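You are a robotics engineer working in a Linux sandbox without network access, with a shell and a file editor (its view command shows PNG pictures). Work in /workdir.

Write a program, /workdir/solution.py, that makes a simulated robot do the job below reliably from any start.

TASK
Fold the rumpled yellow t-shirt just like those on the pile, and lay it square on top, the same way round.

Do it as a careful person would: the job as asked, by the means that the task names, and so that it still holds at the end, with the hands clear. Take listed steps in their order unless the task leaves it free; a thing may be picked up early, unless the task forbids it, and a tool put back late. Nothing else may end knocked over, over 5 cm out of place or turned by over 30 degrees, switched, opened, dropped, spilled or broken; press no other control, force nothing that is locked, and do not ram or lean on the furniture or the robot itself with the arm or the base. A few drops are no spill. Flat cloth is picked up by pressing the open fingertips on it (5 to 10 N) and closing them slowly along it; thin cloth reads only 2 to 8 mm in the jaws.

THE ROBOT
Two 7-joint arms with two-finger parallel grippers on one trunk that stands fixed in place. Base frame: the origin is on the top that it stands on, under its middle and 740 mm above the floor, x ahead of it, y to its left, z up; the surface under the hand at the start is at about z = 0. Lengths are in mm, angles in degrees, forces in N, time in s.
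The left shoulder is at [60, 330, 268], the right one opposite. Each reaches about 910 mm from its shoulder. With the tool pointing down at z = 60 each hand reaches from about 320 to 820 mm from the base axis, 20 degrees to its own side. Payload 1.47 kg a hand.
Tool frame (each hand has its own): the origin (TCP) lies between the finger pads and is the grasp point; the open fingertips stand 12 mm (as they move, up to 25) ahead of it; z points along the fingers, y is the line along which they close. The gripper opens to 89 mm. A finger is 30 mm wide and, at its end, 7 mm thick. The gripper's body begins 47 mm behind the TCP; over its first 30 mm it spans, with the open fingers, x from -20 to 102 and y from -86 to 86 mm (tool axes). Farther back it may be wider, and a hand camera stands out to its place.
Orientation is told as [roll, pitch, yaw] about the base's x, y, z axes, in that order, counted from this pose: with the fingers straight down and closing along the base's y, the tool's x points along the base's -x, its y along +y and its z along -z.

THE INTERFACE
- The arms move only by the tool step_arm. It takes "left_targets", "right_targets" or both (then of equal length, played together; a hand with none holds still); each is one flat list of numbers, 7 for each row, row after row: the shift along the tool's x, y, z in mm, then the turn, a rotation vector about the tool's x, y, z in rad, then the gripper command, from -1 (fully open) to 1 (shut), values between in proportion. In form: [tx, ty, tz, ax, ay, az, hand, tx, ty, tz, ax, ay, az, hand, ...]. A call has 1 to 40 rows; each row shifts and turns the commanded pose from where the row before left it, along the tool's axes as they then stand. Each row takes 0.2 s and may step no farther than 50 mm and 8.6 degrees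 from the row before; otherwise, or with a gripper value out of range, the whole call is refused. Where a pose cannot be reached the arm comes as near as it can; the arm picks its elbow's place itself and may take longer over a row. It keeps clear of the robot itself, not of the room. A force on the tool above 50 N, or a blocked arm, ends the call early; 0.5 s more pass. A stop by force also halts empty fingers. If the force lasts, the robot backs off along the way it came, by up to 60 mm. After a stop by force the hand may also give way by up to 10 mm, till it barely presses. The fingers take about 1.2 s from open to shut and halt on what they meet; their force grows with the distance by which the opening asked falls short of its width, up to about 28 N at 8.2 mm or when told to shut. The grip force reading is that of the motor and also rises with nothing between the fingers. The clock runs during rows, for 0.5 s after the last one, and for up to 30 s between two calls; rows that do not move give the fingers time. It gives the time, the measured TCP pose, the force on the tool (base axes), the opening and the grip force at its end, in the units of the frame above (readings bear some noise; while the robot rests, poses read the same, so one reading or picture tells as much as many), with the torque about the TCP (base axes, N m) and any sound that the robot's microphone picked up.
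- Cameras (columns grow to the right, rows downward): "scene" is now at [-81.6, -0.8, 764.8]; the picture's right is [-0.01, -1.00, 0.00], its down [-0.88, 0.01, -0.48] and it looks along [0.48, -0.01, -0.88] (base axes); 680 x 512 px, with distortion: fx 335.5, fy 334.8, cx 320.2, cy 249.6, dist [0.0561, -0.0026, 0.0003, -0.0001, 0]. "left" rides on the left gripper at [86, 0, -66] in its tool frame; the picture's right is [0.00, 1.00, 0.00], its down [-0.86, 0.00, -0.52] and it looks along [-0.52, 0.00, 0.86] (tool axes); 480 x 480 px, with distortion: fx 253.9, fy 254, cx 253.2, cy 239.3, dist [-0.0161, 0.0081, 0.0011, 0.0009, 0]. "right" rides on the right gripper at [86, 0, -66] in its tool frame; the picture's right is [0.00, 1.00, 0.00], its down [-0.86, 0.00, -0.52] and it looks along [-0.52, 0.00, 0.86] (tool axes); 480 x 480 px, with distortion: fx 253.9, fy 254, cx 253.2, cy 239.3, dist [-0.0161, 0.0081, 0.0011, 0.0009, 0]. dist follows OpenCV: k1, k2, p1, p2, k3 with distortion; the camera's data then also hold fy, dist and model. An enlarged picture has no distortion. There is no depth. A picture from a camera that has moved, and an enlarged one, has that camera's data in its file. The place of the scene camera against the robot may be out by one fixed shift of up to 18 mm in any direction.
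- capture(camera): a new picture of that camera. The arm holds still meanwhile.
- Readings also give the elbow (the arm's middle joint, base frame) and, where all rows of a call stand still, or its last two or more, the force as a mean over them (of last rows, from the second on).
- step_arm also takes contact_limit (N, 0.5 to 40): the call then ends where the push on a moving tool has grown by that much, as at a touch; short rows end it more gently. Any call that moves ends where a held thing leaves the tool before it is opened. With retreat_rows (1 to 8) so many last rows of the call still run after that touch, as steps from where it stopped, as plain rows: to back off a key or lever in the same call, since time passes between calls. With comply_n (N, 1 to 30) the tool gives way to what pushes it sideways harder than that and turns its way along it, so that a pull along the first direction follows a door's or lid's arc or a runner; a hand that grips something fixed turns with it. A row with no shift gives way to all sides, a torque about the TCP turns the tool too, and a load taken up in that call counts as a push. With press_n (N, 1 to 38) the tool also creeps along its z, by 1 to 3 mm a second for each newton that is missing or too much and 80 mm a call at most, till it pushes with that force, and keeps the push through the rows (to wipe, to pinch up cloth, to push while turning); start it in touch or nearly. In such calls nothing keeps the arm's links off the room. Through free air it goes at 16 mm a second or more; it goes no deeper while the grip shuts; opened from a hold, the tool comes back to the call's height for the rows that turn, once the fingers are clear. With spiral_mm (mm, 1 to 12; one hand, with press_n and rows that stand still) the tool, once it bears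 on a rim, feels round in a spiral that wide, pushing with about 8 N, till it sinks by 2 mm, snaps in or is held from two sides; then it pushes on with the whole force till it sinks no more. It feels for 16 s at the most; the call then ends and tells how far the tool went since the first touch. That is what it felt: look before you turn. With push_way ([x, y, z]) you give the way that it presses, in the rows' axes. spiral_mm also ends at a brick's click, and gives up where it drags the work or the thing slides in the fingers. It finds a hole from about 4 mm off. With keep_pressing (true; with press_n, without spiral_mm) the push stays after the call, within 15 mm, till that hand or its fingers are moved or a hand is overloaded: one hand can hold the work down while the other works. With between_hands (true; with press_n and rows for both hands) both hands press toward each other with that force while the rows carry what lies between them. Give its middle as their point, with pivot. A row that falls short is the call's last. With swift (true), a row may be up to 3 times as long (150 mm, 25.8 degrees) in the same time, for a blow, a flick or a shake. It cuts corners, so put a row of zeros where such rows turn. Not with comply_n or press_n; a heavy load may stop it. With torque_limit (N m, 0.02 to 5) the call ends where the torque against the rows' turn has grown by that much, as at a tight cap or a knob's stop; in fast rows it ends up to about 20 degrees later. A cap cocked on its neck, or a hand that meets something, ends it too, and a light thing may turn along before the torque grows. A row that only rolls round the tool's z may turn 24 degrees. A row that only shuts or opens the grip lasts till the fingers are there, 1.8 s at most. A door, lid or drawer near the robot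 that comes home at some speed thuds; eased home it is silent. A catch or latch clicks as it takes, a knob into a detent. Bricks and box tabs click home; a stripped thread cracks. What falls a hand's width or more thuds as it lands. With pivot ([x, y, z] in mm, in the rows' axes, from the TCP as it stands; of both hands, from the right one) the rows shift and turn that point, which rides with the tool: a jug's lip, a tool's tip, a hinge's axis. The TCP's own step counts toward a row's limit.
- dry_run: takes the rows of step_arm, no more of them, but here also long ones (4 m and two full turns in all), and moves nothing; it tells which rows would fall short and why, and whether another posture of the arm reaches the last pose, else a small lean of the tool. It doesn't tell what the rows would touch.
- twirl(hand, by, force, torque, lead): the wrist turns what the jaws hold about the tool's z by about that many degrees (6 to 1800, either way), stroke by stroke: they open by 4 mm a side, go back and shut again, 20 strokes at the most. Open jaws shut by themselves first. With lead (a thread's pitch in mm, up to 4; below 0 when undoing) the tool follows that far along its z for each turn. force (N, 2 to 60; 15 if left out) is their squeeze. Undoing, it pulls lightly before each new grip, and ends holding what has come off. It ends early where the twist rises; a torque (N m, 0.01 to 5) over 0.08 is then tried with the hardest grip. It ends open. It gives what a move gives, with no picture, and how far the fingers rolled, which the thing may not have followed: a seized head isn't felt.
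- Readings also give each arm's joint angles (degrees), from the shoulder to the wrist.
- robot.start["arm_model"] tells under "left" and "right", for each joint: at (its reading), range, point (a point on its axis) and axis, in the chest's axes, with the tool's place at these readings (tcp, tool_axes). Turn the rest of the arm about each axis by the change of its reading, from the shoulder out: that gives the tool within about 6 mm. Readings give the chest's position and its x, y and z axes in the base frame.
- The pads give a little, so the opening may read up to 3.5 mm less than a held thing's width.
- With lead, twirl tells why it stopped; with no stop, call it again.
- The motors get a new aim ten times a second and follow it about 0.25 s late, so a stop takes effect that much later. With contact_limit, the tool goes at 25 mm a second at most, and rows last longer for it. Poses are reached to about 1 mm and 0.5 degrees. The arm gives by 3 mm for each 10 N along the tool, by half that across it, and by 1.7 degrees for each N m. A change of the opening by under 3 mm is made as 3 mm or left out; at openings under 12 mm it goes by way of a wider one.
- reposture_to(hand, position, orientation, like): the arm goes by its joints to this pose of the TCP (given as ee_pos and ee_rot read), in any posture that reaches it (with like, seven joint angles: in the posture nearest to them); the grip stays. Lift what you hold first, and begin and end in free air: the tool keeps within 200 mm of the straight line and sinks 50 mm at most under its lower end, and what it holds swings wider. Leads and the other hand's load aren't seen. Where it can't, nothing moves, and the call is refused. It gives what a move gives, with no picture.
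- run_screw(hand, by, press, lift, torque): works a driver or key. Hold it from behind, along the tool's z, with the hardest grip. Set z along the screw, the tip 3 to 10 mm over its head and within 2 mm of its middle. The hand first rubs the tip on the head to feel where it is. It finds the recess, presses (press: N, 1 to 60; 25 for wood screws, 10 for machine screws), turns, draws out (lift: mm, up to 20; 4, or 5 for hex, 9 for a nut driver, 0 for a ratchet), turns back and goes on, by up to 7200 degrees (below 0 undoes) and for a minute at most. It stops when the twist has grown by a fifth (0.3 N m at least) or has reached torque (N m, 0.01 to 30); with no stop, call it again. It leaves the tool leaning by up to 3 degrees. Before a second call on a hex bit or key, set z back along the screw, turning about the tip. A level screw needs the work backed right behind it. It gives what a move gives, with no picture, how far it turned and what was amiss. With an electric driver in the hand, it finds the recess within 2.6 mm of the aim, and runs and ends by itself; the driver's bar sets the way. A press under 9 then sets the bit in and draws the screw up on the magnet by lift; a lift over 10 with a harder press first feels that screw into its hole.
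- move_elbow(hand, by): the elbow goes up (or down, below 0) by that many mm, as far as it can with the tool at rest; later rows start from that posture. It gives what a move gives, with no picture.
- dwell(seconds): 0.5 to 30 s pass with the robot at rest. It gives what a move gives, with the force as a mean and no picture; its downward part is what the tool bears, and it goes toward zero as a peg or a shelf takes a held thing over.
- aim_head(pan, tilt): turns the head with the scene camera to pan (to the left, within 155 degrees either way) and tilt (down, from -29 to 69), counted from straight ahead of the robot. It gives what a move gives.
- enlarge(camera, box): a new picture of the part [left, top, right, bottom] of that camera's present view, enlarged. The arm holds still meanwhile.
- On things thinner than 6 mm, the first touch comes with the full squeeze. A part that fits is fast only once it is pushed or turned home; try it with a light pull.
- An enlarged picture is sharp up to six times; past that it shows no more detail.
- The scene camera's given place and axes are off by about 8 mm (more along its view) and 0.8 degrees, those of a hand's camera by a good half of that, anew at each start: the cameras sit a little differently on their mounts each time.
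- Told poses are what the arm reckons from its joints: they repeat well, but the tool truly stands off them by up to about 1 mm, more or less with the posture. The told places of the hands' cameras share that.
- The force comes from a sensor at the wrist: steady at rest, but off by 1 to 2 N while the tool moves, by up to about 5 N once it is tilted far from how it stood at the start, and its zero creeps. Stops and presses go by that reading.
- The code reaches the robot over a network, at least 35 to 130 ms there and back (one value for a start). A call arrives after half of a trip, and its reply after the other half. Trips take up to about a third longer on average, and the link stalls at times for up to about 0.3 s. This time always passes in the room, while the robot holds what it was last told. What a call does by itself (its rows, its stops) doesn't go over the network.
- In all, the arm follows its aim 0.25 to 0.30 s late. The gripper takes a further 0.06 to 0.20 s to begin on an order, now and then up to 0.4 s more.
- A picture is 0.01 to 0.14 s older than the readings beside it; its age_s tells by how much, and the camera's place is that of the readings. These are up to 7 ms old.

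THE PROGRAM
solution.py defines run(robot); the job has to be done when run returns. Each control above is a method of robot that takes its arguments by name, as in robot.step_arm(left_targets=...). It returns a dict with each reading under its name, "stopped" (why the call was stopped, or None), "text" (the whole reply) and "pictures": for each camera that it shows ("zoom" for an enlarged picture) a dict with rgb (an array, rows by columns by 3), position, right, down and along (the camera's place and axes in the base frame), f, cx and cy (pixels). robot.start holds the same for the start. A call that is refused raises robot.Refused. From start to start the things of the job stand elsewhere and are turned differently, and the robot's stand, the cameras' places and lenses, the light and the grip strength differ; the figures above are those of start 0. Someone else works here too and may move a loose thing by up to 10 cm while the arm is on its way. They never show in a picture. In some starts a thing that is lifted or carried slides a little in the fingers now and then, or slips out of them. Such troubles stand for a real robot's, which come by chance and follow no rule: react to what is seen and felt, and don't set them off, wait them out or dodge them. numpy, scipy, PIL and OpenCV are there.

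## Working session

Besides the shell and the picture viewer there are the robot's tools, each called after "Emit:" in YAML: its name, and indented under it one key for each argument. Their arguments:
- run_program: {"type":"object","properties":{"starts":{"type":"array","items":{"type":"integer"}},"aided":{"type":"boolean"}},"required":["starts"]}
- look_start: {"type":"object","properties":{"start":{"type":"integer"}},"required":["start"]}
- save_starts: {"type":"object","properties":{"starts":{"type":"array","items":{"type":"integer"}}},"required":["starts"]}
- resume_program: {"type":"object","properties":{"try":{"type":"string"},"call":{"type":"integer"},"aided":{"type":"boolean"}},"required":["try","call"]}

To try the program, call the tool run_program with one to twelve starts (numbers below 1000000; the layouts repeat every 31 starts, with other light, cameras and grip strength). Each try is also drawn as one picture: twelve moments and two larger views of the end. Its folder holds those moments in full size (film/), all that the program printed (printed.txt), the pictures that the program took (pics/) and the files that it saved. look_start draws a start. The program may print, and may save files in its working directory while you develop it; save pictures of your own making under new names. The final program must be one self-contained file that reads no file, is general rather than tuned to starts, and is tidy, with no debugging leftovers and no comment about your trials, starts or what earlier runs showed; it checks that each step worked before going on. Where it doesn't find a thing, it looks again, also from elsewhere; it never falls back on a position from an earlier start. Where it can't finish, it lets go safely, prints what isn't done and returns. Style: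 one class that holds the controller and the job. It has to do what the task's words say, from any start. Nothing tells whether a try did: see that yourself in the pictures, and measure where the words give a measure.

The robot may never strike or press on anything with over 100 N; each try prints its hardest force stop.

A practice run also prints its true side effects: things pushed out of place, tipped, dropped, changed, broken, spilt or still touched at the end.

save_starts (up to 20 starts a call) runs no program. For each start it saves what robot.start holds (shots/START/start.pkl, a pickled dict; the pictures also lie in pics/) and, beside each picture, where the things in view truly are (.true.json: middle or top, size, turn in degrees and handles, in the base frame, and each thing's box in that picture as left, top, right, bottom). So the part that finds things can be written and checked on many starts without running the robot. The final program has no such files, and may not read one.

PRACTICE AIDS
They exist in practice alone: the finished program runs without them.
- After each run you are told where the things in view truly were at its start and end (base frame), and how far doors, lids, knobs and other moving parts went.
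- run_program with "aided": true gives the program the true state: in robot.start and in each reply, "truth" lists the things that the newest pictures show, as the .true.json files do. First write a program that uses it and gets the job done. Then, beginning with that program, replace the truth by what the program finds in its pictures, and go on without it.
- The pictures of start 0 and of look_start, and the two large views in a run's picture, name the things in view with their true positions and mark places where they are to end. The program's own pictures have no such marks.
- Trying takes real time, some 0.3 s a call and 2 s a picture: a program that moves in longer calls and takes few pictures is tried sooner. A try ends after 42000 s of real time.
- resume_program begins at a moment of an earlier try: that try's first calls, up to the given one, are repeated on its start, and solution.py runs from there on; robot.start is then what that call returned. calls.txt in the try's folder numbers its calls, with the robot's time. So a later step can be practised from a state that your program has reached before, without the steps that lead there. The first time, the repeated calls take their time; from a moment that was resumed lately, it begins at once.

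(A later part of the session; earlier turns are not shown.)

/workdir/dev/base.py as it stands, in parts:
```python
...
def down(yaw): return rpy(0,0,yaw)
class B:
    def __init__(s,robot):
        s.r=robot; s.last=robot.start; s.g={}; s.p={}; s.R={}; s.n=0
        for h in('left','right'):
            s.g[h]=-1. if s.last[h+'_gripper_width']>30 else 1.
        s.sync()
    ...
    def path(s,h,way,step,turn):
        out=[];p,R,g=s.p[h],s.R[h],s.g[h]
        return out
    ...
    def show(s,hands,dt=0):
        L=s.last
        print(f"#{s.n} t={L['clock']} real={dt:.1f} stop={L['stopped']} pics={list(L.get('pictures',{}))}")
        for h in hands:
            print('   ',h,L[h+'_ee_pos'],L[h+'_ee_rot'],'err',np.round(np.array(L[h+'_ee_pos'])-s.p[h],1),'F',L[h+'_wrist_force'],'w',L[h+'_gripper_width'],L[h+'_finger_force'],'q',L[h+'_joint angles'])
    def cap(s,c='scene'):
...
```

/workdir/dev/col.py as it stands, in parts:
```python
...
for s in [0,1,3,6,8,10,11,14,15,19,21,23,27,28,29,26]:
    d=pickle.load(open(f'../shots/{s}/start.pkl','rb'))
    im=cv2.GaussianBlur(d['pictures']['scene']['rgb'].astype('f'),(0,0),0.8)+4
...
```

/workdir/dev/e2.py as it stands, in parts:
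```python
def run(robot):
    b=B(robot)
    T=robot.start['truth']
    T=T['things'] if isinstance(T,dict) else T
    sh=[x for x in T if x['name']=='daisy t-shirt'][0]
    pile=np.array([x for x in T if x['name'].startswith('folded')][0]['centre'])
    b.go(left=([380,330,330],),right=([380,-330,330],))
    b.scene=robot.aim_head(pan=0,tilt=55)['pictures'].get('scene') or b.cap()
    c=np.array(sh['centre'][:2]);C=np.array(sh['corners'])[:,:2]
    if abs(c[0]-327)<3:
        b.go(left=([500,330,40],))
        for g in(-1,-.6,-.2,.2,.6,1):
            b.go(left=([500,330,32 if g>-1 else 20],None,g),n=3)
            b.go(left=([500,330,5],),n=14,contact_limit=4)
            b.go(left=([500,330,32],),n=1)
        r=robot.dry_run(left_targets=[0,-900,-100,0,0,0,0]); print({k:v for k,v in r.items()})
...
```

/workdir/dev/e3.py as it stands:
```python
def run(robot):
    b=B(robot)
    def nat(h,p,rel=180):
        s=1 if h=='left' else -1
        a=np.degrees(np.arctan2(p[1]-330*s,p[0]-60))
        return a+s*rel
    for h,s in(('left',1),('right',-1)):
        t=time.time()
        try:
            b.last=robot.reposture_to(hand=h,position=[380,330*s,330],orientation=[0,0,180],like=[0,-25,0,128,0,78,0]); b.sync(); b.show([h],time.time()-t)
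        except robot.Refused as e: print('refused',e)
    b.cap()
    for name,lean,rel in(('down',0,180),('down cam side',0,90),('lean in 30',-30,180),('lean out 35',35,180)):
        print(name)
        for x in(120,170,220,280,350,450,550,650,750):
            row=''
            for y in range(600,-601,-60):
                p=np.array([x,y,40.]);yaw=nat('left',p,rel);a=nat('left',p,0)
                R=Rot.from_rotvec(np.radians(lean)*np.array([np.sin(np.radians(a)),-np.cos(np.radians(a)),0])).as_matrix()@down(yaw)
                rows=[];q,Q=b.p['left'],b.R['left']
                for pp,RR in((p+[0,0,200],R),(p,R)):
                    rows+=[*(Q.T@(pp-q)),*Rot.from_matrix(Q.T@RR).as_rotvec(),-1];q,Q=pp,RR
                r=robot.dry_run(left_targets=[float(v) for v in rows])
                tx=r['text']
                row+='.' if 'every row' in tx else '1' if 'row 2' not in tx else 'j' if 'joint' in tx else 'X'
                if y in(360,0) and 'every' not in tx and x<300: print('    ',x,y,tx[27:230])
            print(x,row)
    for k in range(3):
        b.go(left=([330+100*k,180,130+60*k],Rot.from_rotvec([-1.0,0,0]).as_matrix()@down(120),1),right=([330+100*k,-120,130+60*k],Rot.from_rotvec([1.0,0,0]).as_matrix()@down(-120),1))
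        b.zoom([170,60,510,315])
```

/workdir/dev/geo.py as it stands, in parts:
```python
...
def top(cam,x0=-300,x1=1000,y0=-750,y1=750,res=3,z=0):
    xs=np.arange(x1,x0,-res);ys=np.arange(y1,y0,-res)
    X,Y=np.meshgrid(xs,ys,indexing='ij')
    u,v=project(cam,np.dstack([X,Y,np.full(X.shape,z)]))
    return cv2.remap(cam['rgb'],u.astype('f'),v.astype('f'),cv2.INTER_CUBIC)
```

View /tmp/a.png

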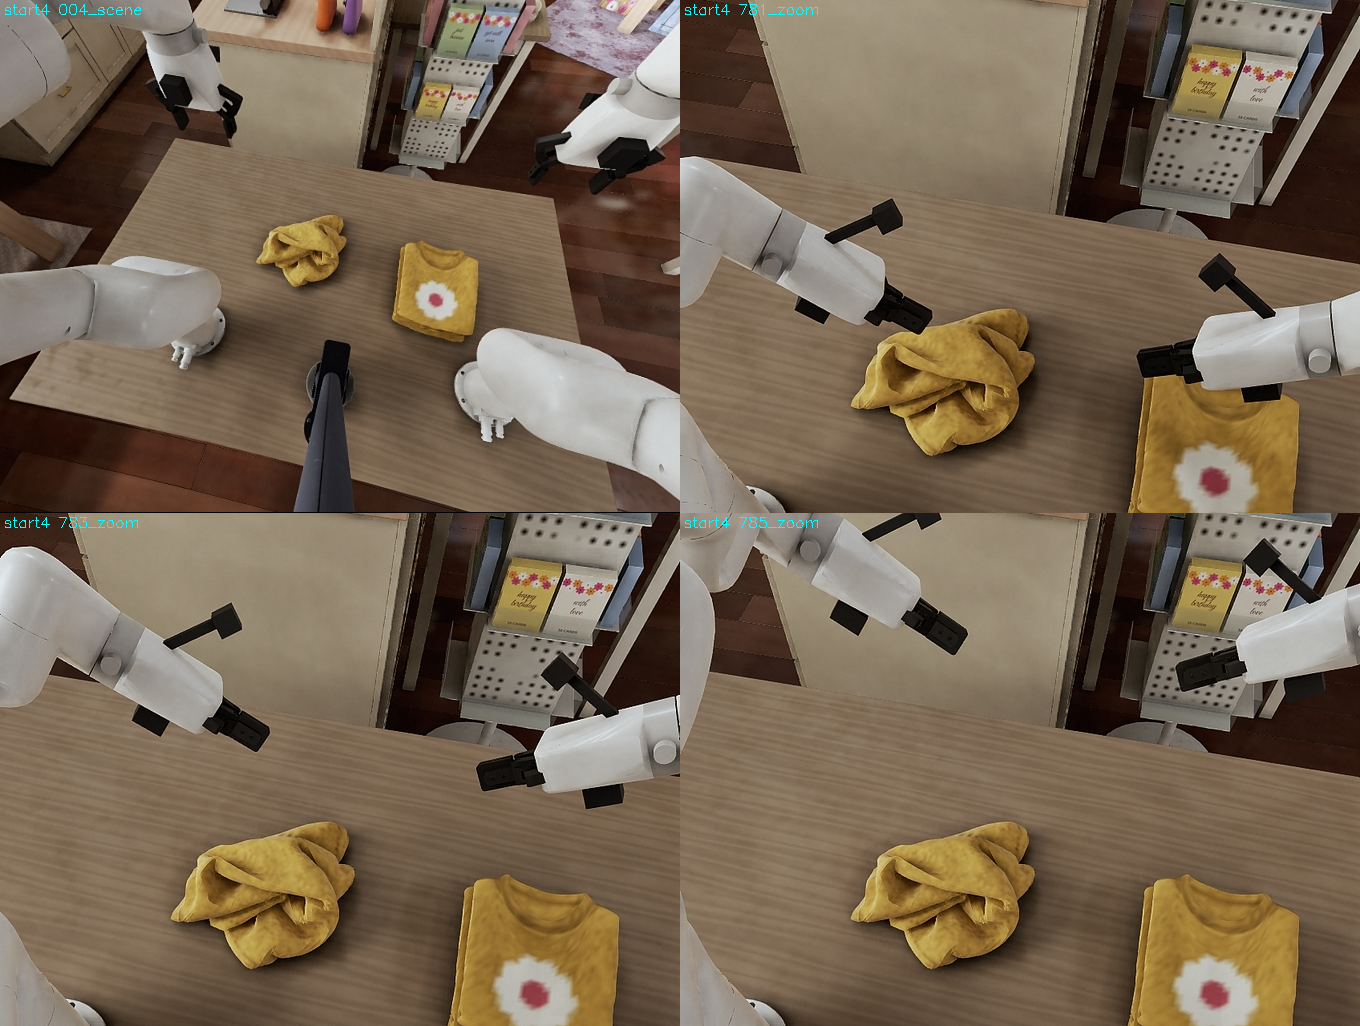

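```bash
cd /workdir
cat > dev/core.py <<'E'
"""Spread out a rumpled t-shirt, fold it like those on the pile and lay it on top."""
import cv2
import numpy as np
from scipy import ndimage, optimize
from scipy.spatial.transform import Rotation

HANDS = ("left", "right")
OTHER = {"left": "right", "right": "left"}
SIDE = {"left": 1, "right": -1}
SHOULDER = {"left": np.array([60.0, 330.0]), "right": np.array([60.0, -330.0])}
SHOULDER_Z = 268.0
OPEN = 88.8                 # widest opening of the jaws
TIP = 24.5                  # how far nearly shut fingertips stand ahead of the TCP
CELL = 2.0                  # size of a cell in the plan views of the table
PLAN_CORNER = np.array([-100.0, -800.0])
PLAN_SHAPE = (550, 800)


def unit(degrees):
    a = np.radians(degrees)
    return np.stack([np.cos(a), np.sin(a)], -1)


def bearing(v):
    v = np.asarray(v, float)
    return np.degrees(np.arctan2(v[..., 1], v[..., 0]))


def wrap(degrees):
    return (degrees + 180.0) % 360.0 - 180.0


def length(v):
    return np.linalg.norm(v, axis=-1)


def at_height(points, z):
    points = np.asarray(points, float)
    return np.concatenate([points, np.broadcast_to(z, points.shape[:-1])[..., None]], -1)


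def placed(points, origin, direction):
    """Points given as (ahead, to the left) in a frame at origin that faces direction."""
    points = np.asarray(points, float)
    return origin + points[..., :1] * unit(direction) + points[..., 1:] * unit(direction + 90)


class GiveUp(Exception):
    """The job cannot go on."""


class Lost(Exception):
    """A step did not work; the shirt has to be taken up afresh."""


class ShirtFolder:
    def __init__(self, robot):
        self.robot = robot
        self.reading = robot.start
        self.pose = {}
        self.command = {}
        self.camera_error = np.zeros(6)
        self.scene = robot.start["pictures"]["scene"]
        cells = np.stack(np.indices(PLAN_SHAPE), -1)
        self.grid = PLAN_CORNER + CELL * cells
        self.table = None
        self.pile = None

    def note(self, *words):
        pass

    # ------------------------------------------------------------------ arms
    # A pose is [x, y, z, heading, lean x, lean y, opening]. The heading is the
    # side that the hand's camera is on, the jaws close across it, and the lean
    # is how far the fingers point away from straight down.

    @staticmethod
    def reach_lean(hand, points):
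        """The least lean, along the arm, with which the wrist gets behind these points."""
        offset = points[..., :2] - SHOULDER[hand]
        radius = length(offset)
        angles = np.radians(np.arange(0.0, 80.0, 0.25))
        out = radius[..., None] - 247 * np.sin(angles) - 76 * np.cos(angles)
        up = points[..., 2:3] - SHOULDER_Z + 247 * np.cos(angles) - 76 * np.sin(angles)
        lean = np.degrees(angles[np.argmin(np.maximum(np.hypot(out, up), 628), -1)])
        lean = lean - np.clip((215 - radius) / 3.5, 0, 30)
        return offset / radius[..., None] * lean[..., None]

    def attitude(self, hand, poses):
        lean = np.radians(poses[:, 4:6] + self.reach_lean(hand, poses[:, :3]))
        tilt = Rotation.from_rotvec(np.c_[lean[:, 1], -lean[:, 0], np.zeros(len(lean))])
        return tilt * Rotation.from_euler("z", poses[:, 3], degrees=True) * Rotation.from_euler("x", np.pi)

    def measured(self, hand):
        turn = Rotation.from_euler("xyz", self.reading[hand + "_ee_rot"], degrees=True)
        return np.array(self.reading[hand + "_ee_pos"], float), turn * Rotation.from_euler("y", np.pi)

    def adopt(self, hand):
        """Take the measured pose for the commanded one."""
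        position, turn = self.measured(hand)
        fingers = turn.apply([0, 0, 1])
        lean = unit(bearing(fingers)) * np.degrees(np.arccos(np.clip(-fingers[2], -1, 1)))
        upright = Rotation.from_rotvec(np.radians([-lean[1], lean[0], 0])) * turn
        arm = bearing(position[:2] - SHOULDER[hand])
        guess = self.pose[hand][3] if hand in self.pose else arm - SIDE[hand] * -self.reading[hand + "_joint angles"][6]
        heading = guess + wrap(bearing(upright.apply([1, 0, 0])) - guess)
        opening = self.pose[hand][6] if hand in self.pose else OPEN
        self.pose[hand] = np.r_[position, heading, lean - self.reach_lean(hand, position), opening]
        self.command[hand] = position, turn

    def goal(self, hand, xy=None, z=None, heading=None, lean=None, opening=None, start=None):
        """The hand's present pose (or start) with some parts changed."""
        pose = np.array(self.pose[hand] if start is None else start)
        for part, value in ((np.s_[:2], xy), (2, z), (3, heading), (np.s_[4:6], lean), (6, opening)):
            if value is not None:
                pose[part] = value
        return pose

    def sample(self, paths, step):
        """Cut paths of equally many poses into rows that step no farther than allowed."""
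        turn = np.radians(min(8.2 * max(step, 46) / 46, 24))
        rows = {hand: [] for hand in paths}
        for leg in range(len(next(iter(paths.values())))):
            share = np.linspace(0, 1, 41)[:, None]
            ends = {hand: (path[leg - 1] if leg else self.pose[hand], path[leg]) for hand, path in paths.items()}
            cost = np.full(40, 1e-6)
            for hand, (a, b) in ends.items():
                poses = a + share * (b - a)
                turns = self.attitude(hand, poses)
                cost = np.maximum(cost, length(np.diff(poses[:, :3], axis=0)) / step)
                cost = np.maximum(cost, (turns[:-1].inv() * turns[1:]).magnitude() / turn)
            total = np.r_[0, np.cumsum(cost)]
            count = int(np.ceil(total[-1] - 1e-3)) or 1
            share = np.interp(np.arange(1, count + 1) / count * total[-1], total, share[:, 0])[:, None]
            for hand, (a, b) in ends.items():
                rows[hand].extend(a + share * (b - a))
        return {hand: np.array(poses) for hand, poses in rows.items()}

    def targets(self, hand, poses):
        position, turn = self.command[hand]
        turns = Rotation.concatenate([turn, self.attitude(hand, poses)])
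        back = turns[:-1].inv()
        shifts = back.apply(np.diff(np.vstack([position, poses[:, :3]]), axis=0))
        grip = np.clip(1 - 2 * poses[:, 6] / OPEN, -1, 1)
        return np.c_[shifts, (back * turns[1:]).as_rotvec(), grip].ravel().tolist()

    def move(self, paths, step=46, **options):
        """Move the hands through their poses, together. Returns why the move stopped, or None."""
        rows = self.sample({hand: np.atleast_2d(path) for hand, path in paths.items()}, step)
        if step > 46:
            options["swift"] = True
        for first in range(0, len(next(iter(rows.values()))), 40):
            part = {hand: poses[first:first + 40] for hand, poses in rows.items()}
            self.reading = self.robot.step_arm(
                **{hand + "_targets": self.targets(hand, poses) for hand, poses in part.items()}, **options)
            stopped = self.reading["stopped"]
            self.miss = {}
            for hand, poses in part.items():
                self.pose[hand] = poses[-1].copy()
                self.command[hand] = poses[-1, :3].copy(), self.attitude(hand, poses[-1:])[0]
                position, turn = self.measured(hand)
                self.miss[hand] = length(position - poses[-1, :3])
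                twist = np.degrees((turn.inv() * self.command[hand][1]).magnitude())
                pushed = length(self.force(hand)) > 4
                if stopped or "press_n" in options or self.miss[hand] > (12 if pushed else 2) or twist > 3:
                    self.adopt(hand)
            self.note("move", part, options)
            if stopped:
                return stopped
        return None

    def travel(self, paths, step=46):
        """A move that has to arrive."""
        ends = {hand: np.atleast_2d(path)[-1] for hand, path in paths.items()}
        stopped = self.move(paths, step)
        if stopped or any(length(self.measured(hand)[0] - end[:3]) > 15 for hand, end in ends.items()):
            raise Lost(stopped or "a hand did not get to its place")

    def force(self, hand):
        return np.array(self.reading[hand + "_wrist_force"], float)

    def holds(self, hand):
        return self.pose[hand][6] < 1 and self.reading[hand + "_gripper_width"] > 0.7

    def parked(self, hand):
        return np.array([370, 340 * SIDE[hand], 330, 0, 0, 0, 50.0])

    def set_posture(self, hand):
        """Bring the arm to its parking place with the elbow up and the wrist unwound."""
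        try:
            self.reading = self.robot.reposture_to(hand=hand, position=self.parked(hand)[:3].tolist(),
                                                   orientation=[0, 0, 180], like=[0, -31, 0, 129, 0, 82, 0])
        except self.robot.Refused as refusal:
            self.note("refused", refusal)
            self.adopt(hand)
            self.move({hand: self.parked(hand)})
        else:
            self.pose[hand] = self.goal(hand, opening=self.reading[hand + "_gripper_width"], start=self.parked(hand))
            self.adopt(hand)

    @staticmethod
    def twist(hand, pose):
        """How far the wrist is wound from its middle."""
        return pose[3] - bearing(pose[:2] - SHOULDER[hand])

    # --------------------------------------------------------------- cameras

    def project(self, picture, points, error=None):
        """Where points of the base frame show in a picture of the scene camera."""
        error = self.camera_error if error is None else error
        axes = np.array([picture["right"], picture["down"], picture["along"]], float)
        axes = axes @ Rotation.from_rotvec(error[3:]).as_matrix().T
        seen = (np.asarray(points, float) - picture["position"] - error[:3]) @ axes.T
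        depth = np.maximum(seen[..., 2], 1.0)
        x, y = np.clip(seen[..., 0] / depth, -1.8, 1.8), np.clip(seen[..., 1] / depth, -1.8, 1.8)
        if picture.get("dist") is not None:
            k1, k2, p1, p2, k3 = picture["dist"]
            r = x * x + y * y
            gain = 1 + r * (k1 + r * (k2 + r * k3))
            x, y = (x * gain + 2 * p1 * x * y + p2 * (r + 2 * x * x),
                    y * gain + 2 * p2 * x * y + p1 * (r + 2 * y * y))
        return np.stack([picture["f"] * x + picture["cx"], picture.get("fy", picture["f"]) * y + picture["cy"]], -1)

    def resample(self, picture, points):
        pixels = self.project(picture, points).astype(np.float32)
        return cv2.remap(picture["rgb"], pixels[..., 0], pixels[..., 1], cv2.INTER_LINEAR)

    def zoom(self, points):
        """An enlarged picture that takes in these points."""
        pixels = self.project(self.scene, points).reshape(-1, 2)
        size = np.array(self.scene["rgb"].shape[1::-1])
        low = np.clip(pixels.min(0), 0, size - 60)
        high = np.clip(pixels.max(0), low + 60, size)
        picture = self.robot.enlarge(camera="scene", box=np.r_[low, high].astype(int).tolist())["pictures"]["zoom"]
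        self.note("zoom")
        return picture

    def plan_view(self, picture, z=4.0):
        """The picture laid out on the level at height z; rows run along x, columns along y."""
        return self.resample(picture, at_height(self.grid, z))

    def shadow(self, points, z):
        """Where the scene camera sees points against the level at height z."""
        eye = np.asarray(self.scene["position"]) + self.camera_error[:3]
        points = np.asarray(points, float)
        return eye[:2] + (points[..., :2] - eye[:2]) * (eye[2] - z) / (eye[2] - points[..., 2:3])

    @staticmethod
    def lookup(plan, points):
        cells = (np.asarray(points, float) - PLAN_CORNER) / CELL
        return ndimage.map_coordinates(plan, np.moveaxis(cells.reshape(-1, 2), -1, 0), order=1,
                                       mode="nearest").reshape(cells.shape[:-1])

    @staticmethod
    def fill(polygon):
        mask = np.zeros(PLAN_SHAPE, np.uint8)
        cells = (np.asarray(polygon) - PLAN_CORNER)[:, ::-1] / CELL
        return cv2.fillPoly(mask, [np.round(cells * 16).astype(np.int32)], 1, shift=4) > 0

    @staticmethod
    def hull(points):
        return cv2.convexHull(np.asarray(points, np.float32))[:, 0].astype(float)

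    @staticmethod
    def inside_by(mask):
        """Distance to the edge of a mask, positive inside."""
        inside, outside = (cv2.distanceTransform(m.astype(np.uint8), cv2.DIST_L2, 5) for m in (mask, ~mask))
        return np.clip(CELL * (inside - outside) - np.where(mask, 0.5, -0.5) * CELL, -2000, 2000)

    @staticmethod
    def largest(mask):
        labels, count = ndimage.label(mask)
        return labels == 1 + np.argmax(np.bincount(labels.ravel(), minlength=2)[1:]) if count else mask

    def find_fingertips(self, hand, picture):
        """The pixel at which the end of the shut, black fingers shows, or None."""
        position, turn = self.measured(hand)
        across, ahead = np.meshgrid(np.arange(-75.0, 76), np.arange(-75.0, 76), indexing="ij")
        frame = turn.as_matrix()
        points = position + across[..., None] * frame[:, 0] + (ahead + TIP)[..., None] * frame[:, 2]
        light = np.log(self.resample(picture, points).max(-1).astype(np.float32) + 25)
        u, v = np.meshgrid(np.arange(-24, 25), np.arange(-26, 11), indexing="ij")
        finger = np.clip(np.maximum(np.abs(u) - 15, v) + 0.5, 0, 1).astype(np.float32)
        match = cv2.matchTemplate(light, finger, cv2.TM_CCOEFF_NORMED)
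        row, column = np.unravel_index(np.argmax(match), match.shape)
        self.note("fingertip", hand, match.max(), row + 24 - 75, column + 26 - 75)
        if match.max() < 0.75:
            return None
        return position + TIP * frame[:, 2], self.project(picture, points[row + 24, column + 26])

    def calibrate(self):
        """Show the fingertips to the scene camera and correct its place and aim by them."""
        sights = []
        for x, y, z in ((420, 230, 150), (240, 130, 130), (400, 90, 130)):
            poses = {}
            for hand in HANDS:
                position = np.array([x, y * SIDE[hand], z], float)
                ray = position - self.scene["position"]
                ray /= length(ray)
                inward = np.r_[unit(-70 * SIDE[hand]), 0.0]
                fingers = inward - ray * (inward @ ray)
                fingers /= length(fingers)
                lean = unit(bearing(fingers)) * np.degrees(np.arccos(-fingers[2]))
                upright = Rotation.from_rotvec(np.radians([-lean[1], lean[0], 0]))
                heading = wrap(2 * bearing(upright.apply(np.cross(ray, fingers)))) / 2
                poses[hand] = np.r_[position, heading, lean, 0]
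            self.move(poses, step=100)
            picture = self.zoom([poses[hand][:3] + [d, d, 0] for hand in HANDS for d in (-90, 90)])
            sights += [(picture, *sight) for hand in HANDS if (sight := self.find_fingertips(hand, picture))]
        if len(sights) < 2:
            raise GiveUp("the scene camera does not show the fingertips")
        spread = np.r_[10, 10, 12, np.radians([0.6, 0.6, 0.6])]

        def misfit(scaled):
            errors = [(self.project(picture, tip, scaled * spread) - pixel) * 800 / picture["f"]
                      for picture, tip, pixel in sights]
            return np.r_[np.ravel(errors), scaled]

        fit = optimize.least_squares(misfit, np.zeros(6), loss="soft_l1", f_scale=2)
        self.camera_error = fit.x * spread
        self.note("calibration", np.round(fit.fun, 1), np.round(self.camera_error, 3))

    # ---------------------------------------------------------------- seeing

    @staticmethod
    def hues(rgb):
        """How much redder than green and how much greener than blue each pixel is, and its brightness."""
        light = np.log(cv2.GaussianBlur(rgb.astype(np.float32), (0, 0), 0.7) + 4)
        return light[..., 0] - light[..., 1], light[..., 1] - light[..., 2], light.max(-1)

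    def colours(self, rgb):
        """Masks of the yellow cloth and of the daisy's white petals and red middle."""
        red, green, light = self.hues(rgb)
        wood_red, wood_green, wood_light = self.wood
        red, green, light = red - wood_red, green - wood_green, light - wood_light
        yellow = (green - 0.5 * red > 0.26) & (light > -1.7)
        white = (red + green < -0.2) & (light > -0.6)
        heart = (red > 0.4) & (green < -0.18) & (light > -0.7)
        return yellow, white, heart

    def find_table(self, picture):
        """Learn the table top's colour and mark the part of it that is in sight."""
        red, green, light = self.hues(self.plan_view(picture, 0))
        near = (length(self.grid - [300, 0]) < 260) & (green - 0.5 * red < 0.4) & (red > 0.08) & (light > 3.8)
        self.wood = np.array([np.median(layer[near]) for layer in (red, green, light)])
        red, green, light = (cv2.GaussianBlur(layer - mean, (0, 0), 2) for layer, mean in zip((red, green, light), self.wood))
        edge = np.hypot(*np.gradient(red)) * 2 + np.hypot(*np.gradient(light)) * 0.5
        wood = (np.abs(red - 0.5 * green) < 0.075) & (np.abs(green) < 0.16) & (light > -1) & (edge < 0.03)
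        wood = cv2.morphologyEx(wood.astype(np.uint8), cv2.MORPH_OPEN, np.ones((9, 9), np.uint8)) > 0
        labels, _ = ndimage.label(wood)
        share = np.bincount(labels[near & wood], minlength=labels.max() + 1)
        points = self.grid[(share > 0.05 * share.sum())[labels]]
        if len(points) < 20000:
            raise GiveUp("the table top is not in sight")
        self.wood_mask = wood
        self.table = self.inside_by(self.fill(self.hull(points))) + 6
E
cat > dev/t1.py <<'E'
import pickle,numpy as np,cv2
from core import *
class Rb: pass
ims=[]
for s in list(range(34))+[39,62]:
    r=Rb(); r.start=pickle.load(open(f'../shots/{s}/start.pkl','rb'))
    f=ShirtFolder(r); f.find_table(f.scene)
    im=f.plan_view(f.scene,0).copy()
    y,w,h=f.colours(im)
    im[f.wood_mask]=im[f.wood_mask]*[.7,1,.7]
    im[y]=(255,255,0);im[w]=(255,255,255);im[h]=(255,0,0)
    im[np.abs(f.table)<4]=(0,0,255)
    im=cv2.resize(im[::-1,::-1],None,fx=.4,fy=.4,interpolation=cv2.INTER_AREA)
    cv2.putText(im,str(s),(5,20),0,0.7,(0,255,255),2)
    ims.append(im)
cv2.imwrite('/tmp/a.png',np.vstack([np.hstack(ims[i:i+6]) for i in range(0,len(ims),6)])[...,::-1])
E
cd dev; time python3 t1.py
```

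```text
real	0m9.953s
user	0m9.179s
sys	0m0.864s
```

View /tmp/a.png

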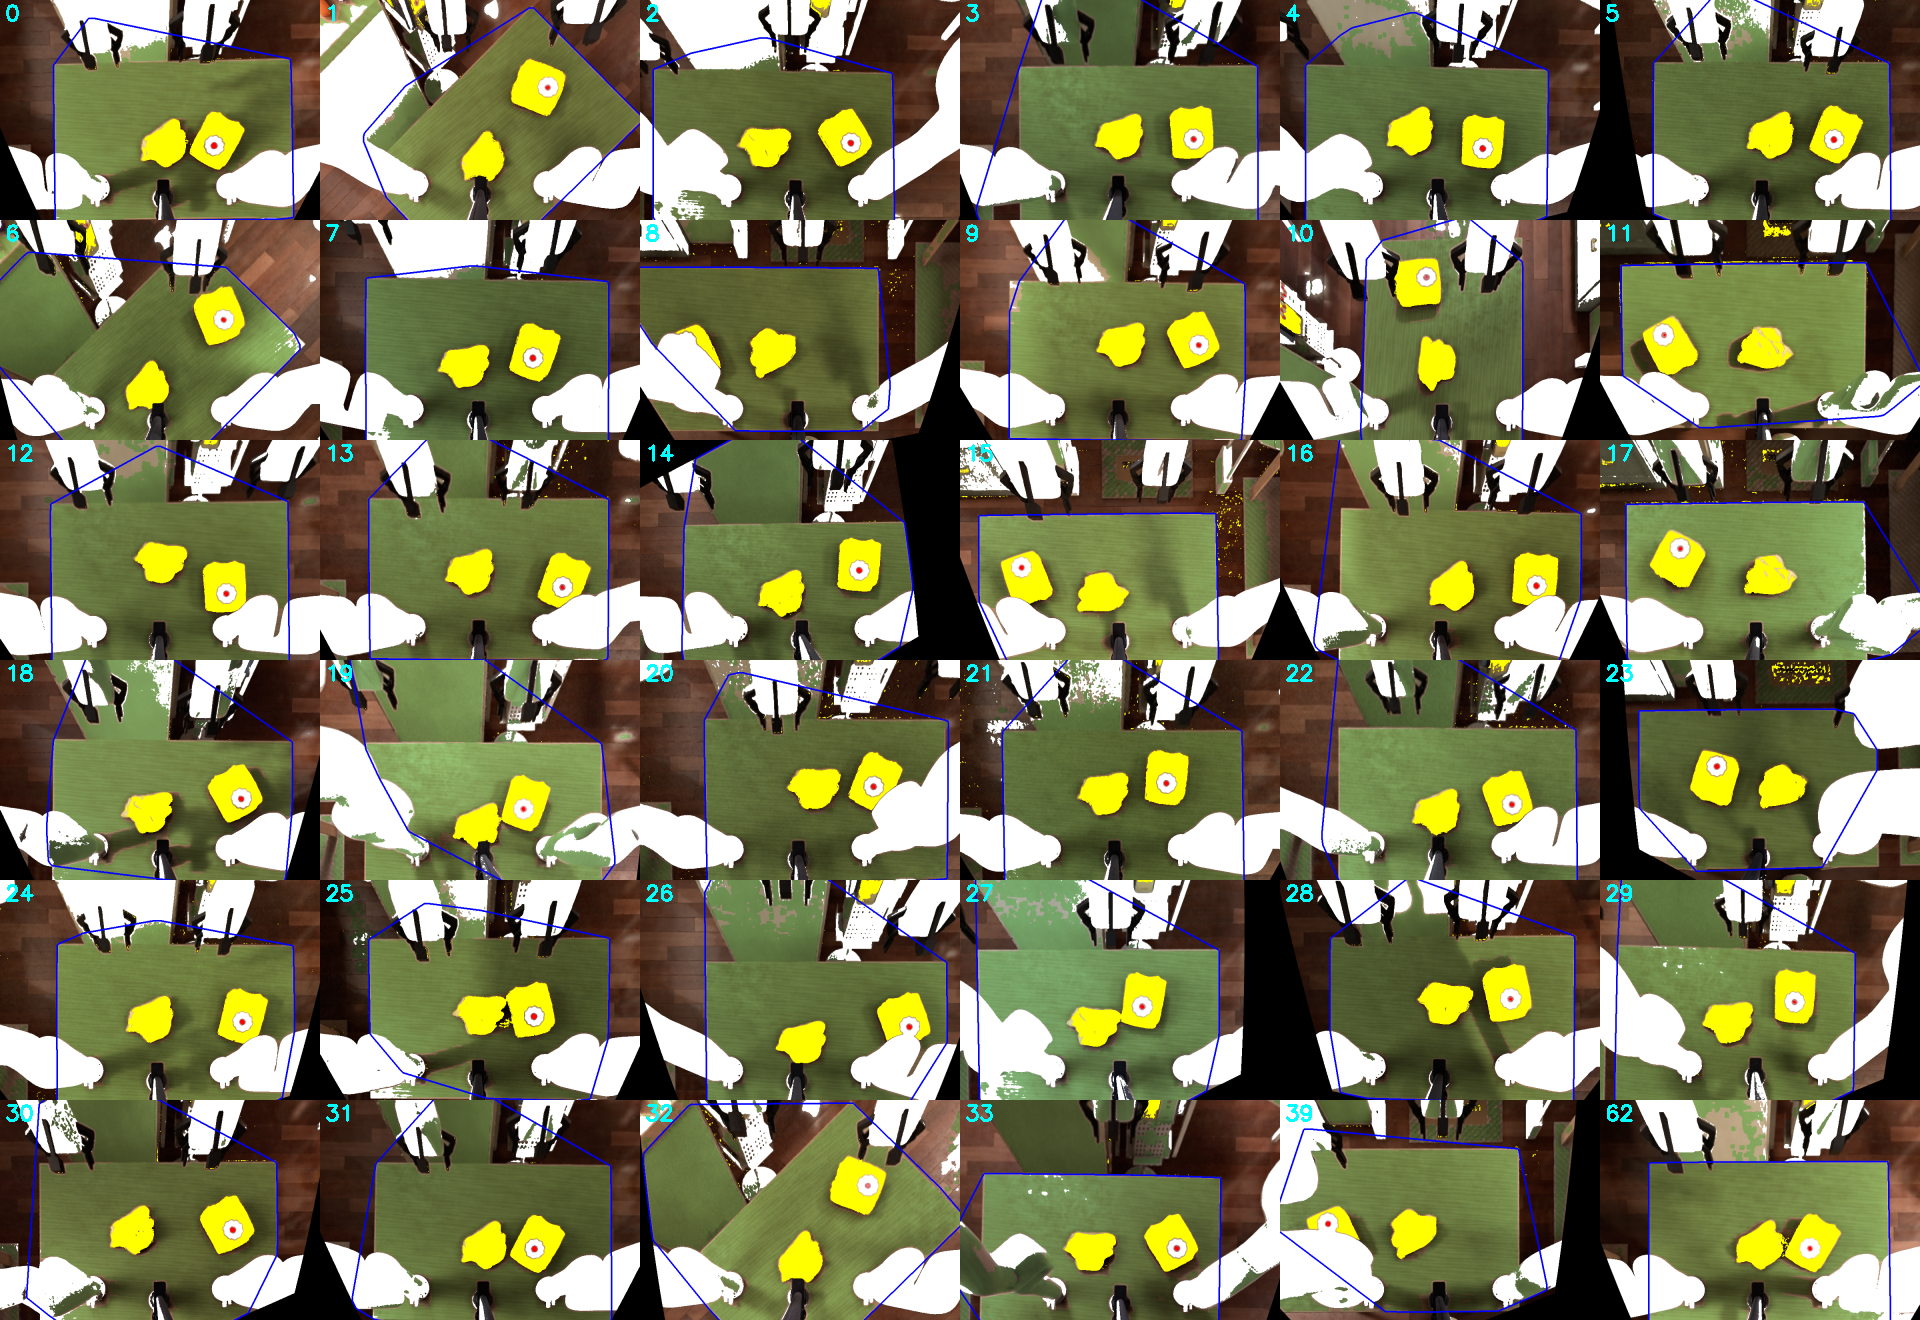

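```bash
cd /workdir/dev; cat > t2.py <<'E'
import pickle,numpy as np,cv2,json
from core import *
class Rb: pass
ims=[]
for s in [11,17,25,62,18,27,1,10,28,23,15,32]:
    r=Rb(); r.start=pickle.load(open(f'../shots/{s}/start.pkl','rb'))
    f=ShirtFolder(r); f.find_table(f.scene)
    im=f.plan_view(f.scene,0)
    red,green,light=[a-b for a,b in zip(f.hues(im),f.wood)]
    sel=(f.grid[...,0]>120)&(f.grid[...,0]<560)&(abs(f.grid[...,1])<450)
    H,_,_=np.histogram2d((green-.5*red)[sel],light[sel],bins=(300,300),range=((-.3,1.2),(-2,1)))
    v=np.clip(np.log1p(H)*70,0,255).astype('uint8')[::-1]
    v=cv2.applyColorMap(v,cv2.COLORMAP_JET)
    for t in(0,.2,.4,.6): cv2.line(v,(0,int(300-(t+.3)*200)),(300,int(300-(t+.3)*200)),(255,255,255),1)
    for t in(100,200): cv2.line(v,(t,0),(t,300),(255,255,255),1)
    cv2.putText(v,f'{s} {np.round(f.wood,2)}',(5,14),0,0.45,(255,255,255),1)
    ims.append(v)
cv2.imwrite('/tmp/a.png',np.vstack([np.hstack(ims[i:i+4]) for i in range(0,len(ims),4)]))
E
python3 t2.py
```

```text
(no output)
```

View /tmp/a.png

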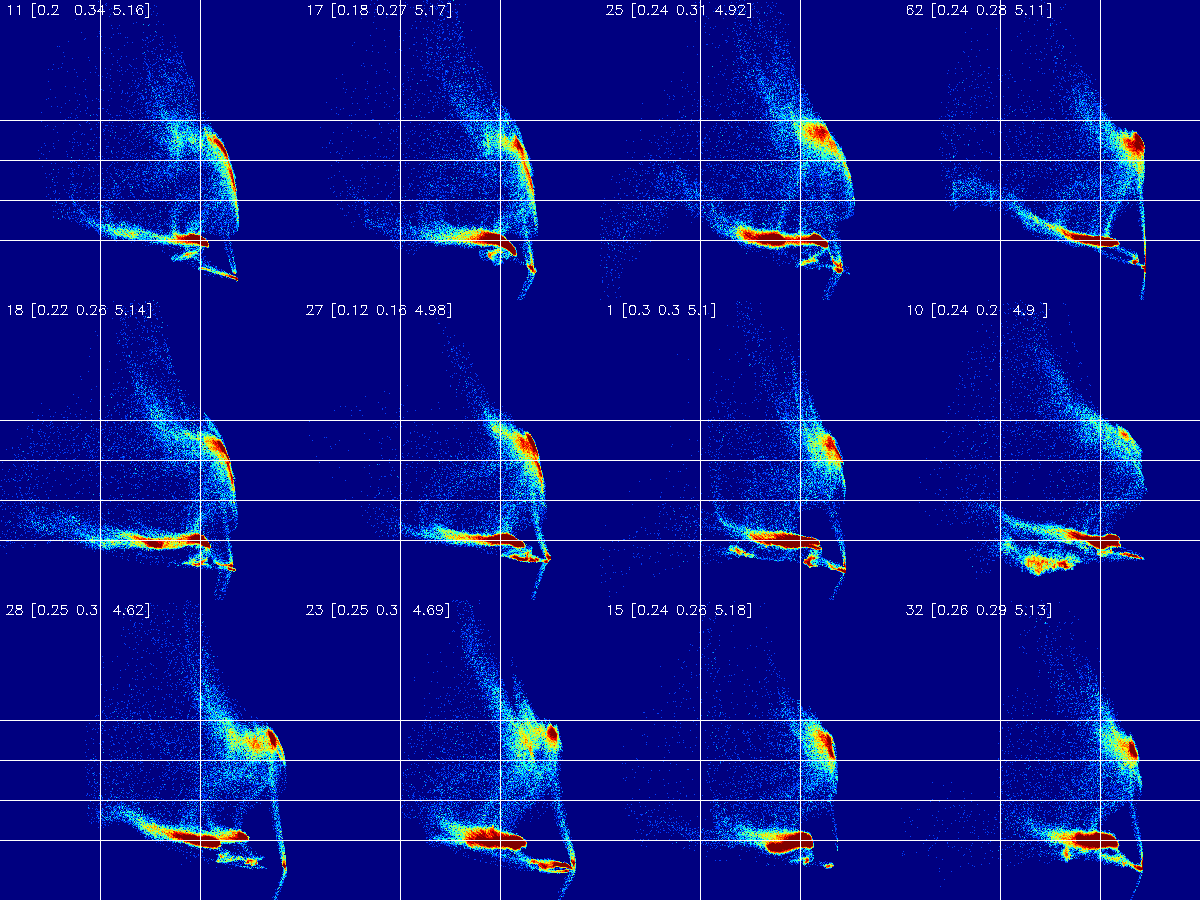

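```bash
cd /workdir/dev; python3 - <<'E'
s=open('core.py').read()
s=s.replace("yellow = (green - 0.5 * red > 0.26) & (light > -1.7)","yellow = (green - 0.5 * red > np.maximum(0.2 - 0.27 * light, 0.08)) & (light > -1.7)")
i=s.index("    def find_table")
s=s[:i]+'''    def find_table(self, picture):
        """Learn the table top's colour and find the straight edges where it ends against the darker floor."""
        red, green, light = self.hues(self.plan_view(picture, 0))
        near = (length(self.grid - [300, 0]) < 260) & (green - 0.5 * red < 0.4) & (red > 0.05) & (light > 3.8)
        self.wood = np.array([np.median(layer[near]) for layer in (red, green, light)])
        red, green, light = (cv2.GaussianBlur(layer - mean, (0, 0), 1.5)
                             for layer, mean in zip((red, green, light), self.wood))
        wood = (np.abs(red - 0.5 * green) < 0.09) & (np.abs(green) < 0.2) & (light > -0.9)
        wood = cv2.morphologyEx(wood.astype(np.uint8), cv2.MORPH_OPEN, np.ones((7, 7), np.uint8))
        floor = (red - 0.5 * green > 0.12) | (light < -1.0)
        rim = (cv2.dilate(wood, np.ones((3, 3), np.uint8)) > wood) & (ndimage.distance_transform_edt(~floor) < 5)
        smooth = cv2.GaussianBlur(wood.astype(np.float32), (0, 0), 3)
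        outward = bearing(-np.stack(np.gradient(smooth), -1)[rim])
        points = self.grid[rim] - [250, 0]

        def edge(direction):
            offsets = points[np.abs(wrap(outward - direction)) < 15] @ unit(direction)
            counts = np.convolve(np.bincount((offsets[offsets > 150] / 3).astype(int), minlength=3), [1, 1, 1], "same")
            return counts.max(), 3 * np.argmax(counts) + 1.5

        turn = max(np.arange(0, 90, 0.5), key=lambda a: sum(edge(a + 90 * k)[0] for k in range(4)))
        self.table = np.full(PLAN_SHAPE, 500.0)
        for direction in turn + 90 * np.arange(4):
            support, offset = edge(direction)
            self.note("edge", direction, support, offset)
            if support * CELL > 120:
                self.table = np.minimum(self.table, offset - (self.grid - [250, 0]) @ unit(direction))
        if self.table.min() == 500:
            raise GiveUp("the table's edges are not in sight")

    def pile_outline(self, pile, top_only=False):
        """The outline of the pile as the scene camera sees it against the level of its top."""
        x, y, direction, long, wide, height = pile
        corners = placed(FOLDED_OUTLINE * [long, wide], np.array([x, y]), direction)
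        return self.hull(np.vstack([corners, self.shadow(at_height(corners, 0.0), height)]))

    def find_pile(self, picture, height):
        """The pile as [x, y, direction of the collar, length, width, height], or None."""
        yellow, white, heart = self.colours(self.plan_view(picture, height))
        labels, count = ndimage.label(heart & (self.table > 0))
        best = None
        for label in np.flatnonzero(np.bincount(labels.ravel())[1:] * CELL ** 2 > 350) + 1:
            daisy = self.grid[labels == label].mean(0)
            around = length(self.grid - daisy)
            if white[(around > 27) & (around < 36)].mean() < 0.7:
                continue
            cloth = cv2.GaussianBlur((yellow | (around < 62)).astype(np.float32), (0, 0), 1.2)

            def contrast(shape, margin):
                outline = self.pile_outline(np.r_[shape, height])
                sides = np.roll(outline, -1, 0) - outline
                share = np.linspace(0.05, 0.95, 14)[:, None, None]
                rim, outward = outline + share * sides, unit(bearing(sides) - 90) * margin
                step = self.lookup(cloth, rim - outward) - self.lookup(cloth, rim + outward)
                return np.average(step.mean(0), weights=length(sides))

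            guesses = [np.r_[daisy + DAISY_OFFSET * unit(a), a, FOLDED_SIZE] for a in range(0, 360, 6)]
            shape = max(guesses, key=lambda guess: contrast(guess, 9))
            for margin in (7, 3):
                shape = optimize.minimize(lambda s: -contrast(s, margin), shape, method="Nelder-Mead", options={
                    "initial_simplex": shape + np.vstack([np.zeros(5), np.diag([5, 5, 3, 6, 6])]),
                    "xatol": 0.4, "fatol": 0.002}).x
            quality = contrast(shape, 8)
            self.note("pile", np.round(shape, 1), round(quality, 2), "daisy", daisy)
            if quality > 0.6 and (best is None or quality > best[0]):
                best = quality, np.r_[shape, height], daisy
        if best:
            self.daisy = best[2]
        return best and best[1]
'''
s=s.replace("PLAN_SHAPE = (550, 800)\n",'''PLAN_SHAPE = (550, 800)

FOLDED_SIZE = (229.0, 189.0)
DAISY_OFFSET = 35.0
FOLDED_OUTLINE = np.array([[-0.5, -0.5], [0.43, -0.5], [0.5, -0.3], [0.5, 0.3], [0.43, 0.5], [-0.5, 0.5]])
''')
open('core.py','w').write(s)
E
cat > t1.py <<'E'
import pickle,numpy as np,cv2,json,time
from core import *
class Rb: pass
ims=[]
for s in list(range(34))+[39,62]:
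    r=Rb(); r.start=pickle.load(open(f'../shots/{s}/start.pkl','rb'))
    f=ShirtFolder(r); log=[]; f.note=lambda *a:log.append(a); t=time.time(); f.find_table(f.scene); t1=time.time()
    p=f.find_pile(f.scene,62)
    T=[x for x in json.load(open(f'../shots/{s}/pics/000_scene.true.json'))['things'] if 'folded' in x['name'] and x['centre'][2]>45]
    print(s,[int(l[2]) for l in log if l[0]=='edge'],None if p is None or not T else np.round(np.r_[p[:2]-T[0]['centre'][:2],wrap(p[2]-T[0]['yaw']-90),p[3:5],(f.daisy-p[:2])@np.array([unit(p[2]),unit(p[2]+90)]).T]),[l[2] for l in log if l[0]=='pile'],round(t1-t,1),round(time.time()-t1,1))
    im=f.plan_view(f.scene,0).copy()
    y,w,h=f.colours(im)
    im[y]=(255,255,0);im[h]=(255,0,0)
    im[np.abs(f.table)<4]=(0,0,255)
    im=cv2.resize(im[::-1,::-1],None,fx=.3,fy=.3,interpolation=cv2.INTER_AREA)
    cv2.putText(im,str(s),(5,20),0,0.7,(0,255,255),2)
    ims.append(im)
cv2.imwrite('/tmp/a.png',np.vstack([np.hstack(ims[i:i+6]) for i in range(0,len(ims),6)])[...,::-1])
E
python3 t1.py
```

```text
0 [231, 119, 233, 261] [ -2.  -4.   1. 207. 182. -41.  -0.] [np.float64(0.92)] 0.2 0.1
1 [336, 126, 250, 489] None [] 0.2 0.1
2 [156, 184, 19, 215] [-11.  21.  -0. 216. 171. -40.   5.] [np.float64(0.89)] 0.1 0.1
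3 [289, 246, 46, 209] None [] 0.2 0.1
4 [167, 7, 227, 287] [ -3.  11.  -0. 214. 179. -43.   2.] [np.float64(0.91)] 0.2 0.1
5 [265, 257, 21, 251] [-12.  -1.   1. 207. 179. -41.   1.] [np.float64(0.92)] 0.2 0.1
6 [171, 18, 109, 345] None [] 0.2 0.1
7 [237, 208, 22, 256] [-11.  10.   0. 214. 185. -43.   0.] [np.float64(0.9)] 0.2 0.1
8 [626, 4, 490, 303] None [] 0.2 0.1
9 [230, 78, 236, 222] None [] 0.2 0.1
10 [83, 217, 36, 387] None [] 0.3 0.1
11 [479, 280, 298, 201] None [] 0.2 0.1
12 [219, 131, 48, 266] None [] 0.2 0.1
13 [283, 242, 181, 238] None [] 0.2 0.1
14 [221, 248, 43, 51] [-16.  -2.   1. 206. 171. -42.   5.] [np.float64(0.89)] 0.2 0.1
15 [554, 225, 34, 235] None [] 0.2 0.1
16 [206, 33, 216, 258] [-17.  -9.   0. 205. 170. -43.   7.] [np.float64(0.76)] 0.2 0.1
17 [584, 274, 61, 245] None [] 0.2 0.1
18 [214, 5, 188, 297] None [] 0.2 0.1
19 [274, 95, 26, 206] None [] 0.2 0.1
20 [214, 244, 48, 135] None [] 0.2 0.1
21 [183, 104, 20, 223] None [] 0.2 0.1
22 [239, 30, 195, 301] None [] 0.2 0.1
23 [447, 221, 368, 109] [  7.   4.   1. 204. 173. -40.   7.] [np.float64(0.96)] 0.2 0.1
24 [209, 272, 20, 216] [-25.  23.   1. 204. 171. -40.   4.] [np.float64(0.83)] 0.2 0.1
25 [188, 95, 420, 242] [ -3.   5.  -1. 211. 171. -44.   5.] [np.float64(0.9)] 0.2 0.1
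26 [263, 160, 3, 203] [-12.   9.  -0. 203. 168. -46.   8.] [np.float64(0.74)] 0.2 0.1
27 [282, 114, 20, 211] None [] 0.2 0.1
28 [257, 264, 95, 228] None [] 0.2 0.1
29 [163, 7, 221, 178] None [] 0.2 0.1
30 [211, 261, 18, 239] [-14.   4.   1. 213. 169. -40.   8.] [np.float64(0.86)] 0.2 0.1
31 [258, 35, 210, 298] [-18.  -6.  -0. 207. 181. -40.  -0.] [np.float64(0.93)] 0.2 0.1
32 [346, 65, 228, 210] None [] 0.2 0.1
33 [223, 20, 235, 289] None [] 0.2 0.1
39 [453, 20, 490, 295] None [] 0.2 0.1
62 [275, 247, 22, 228] None [] 0.2 0.1
```

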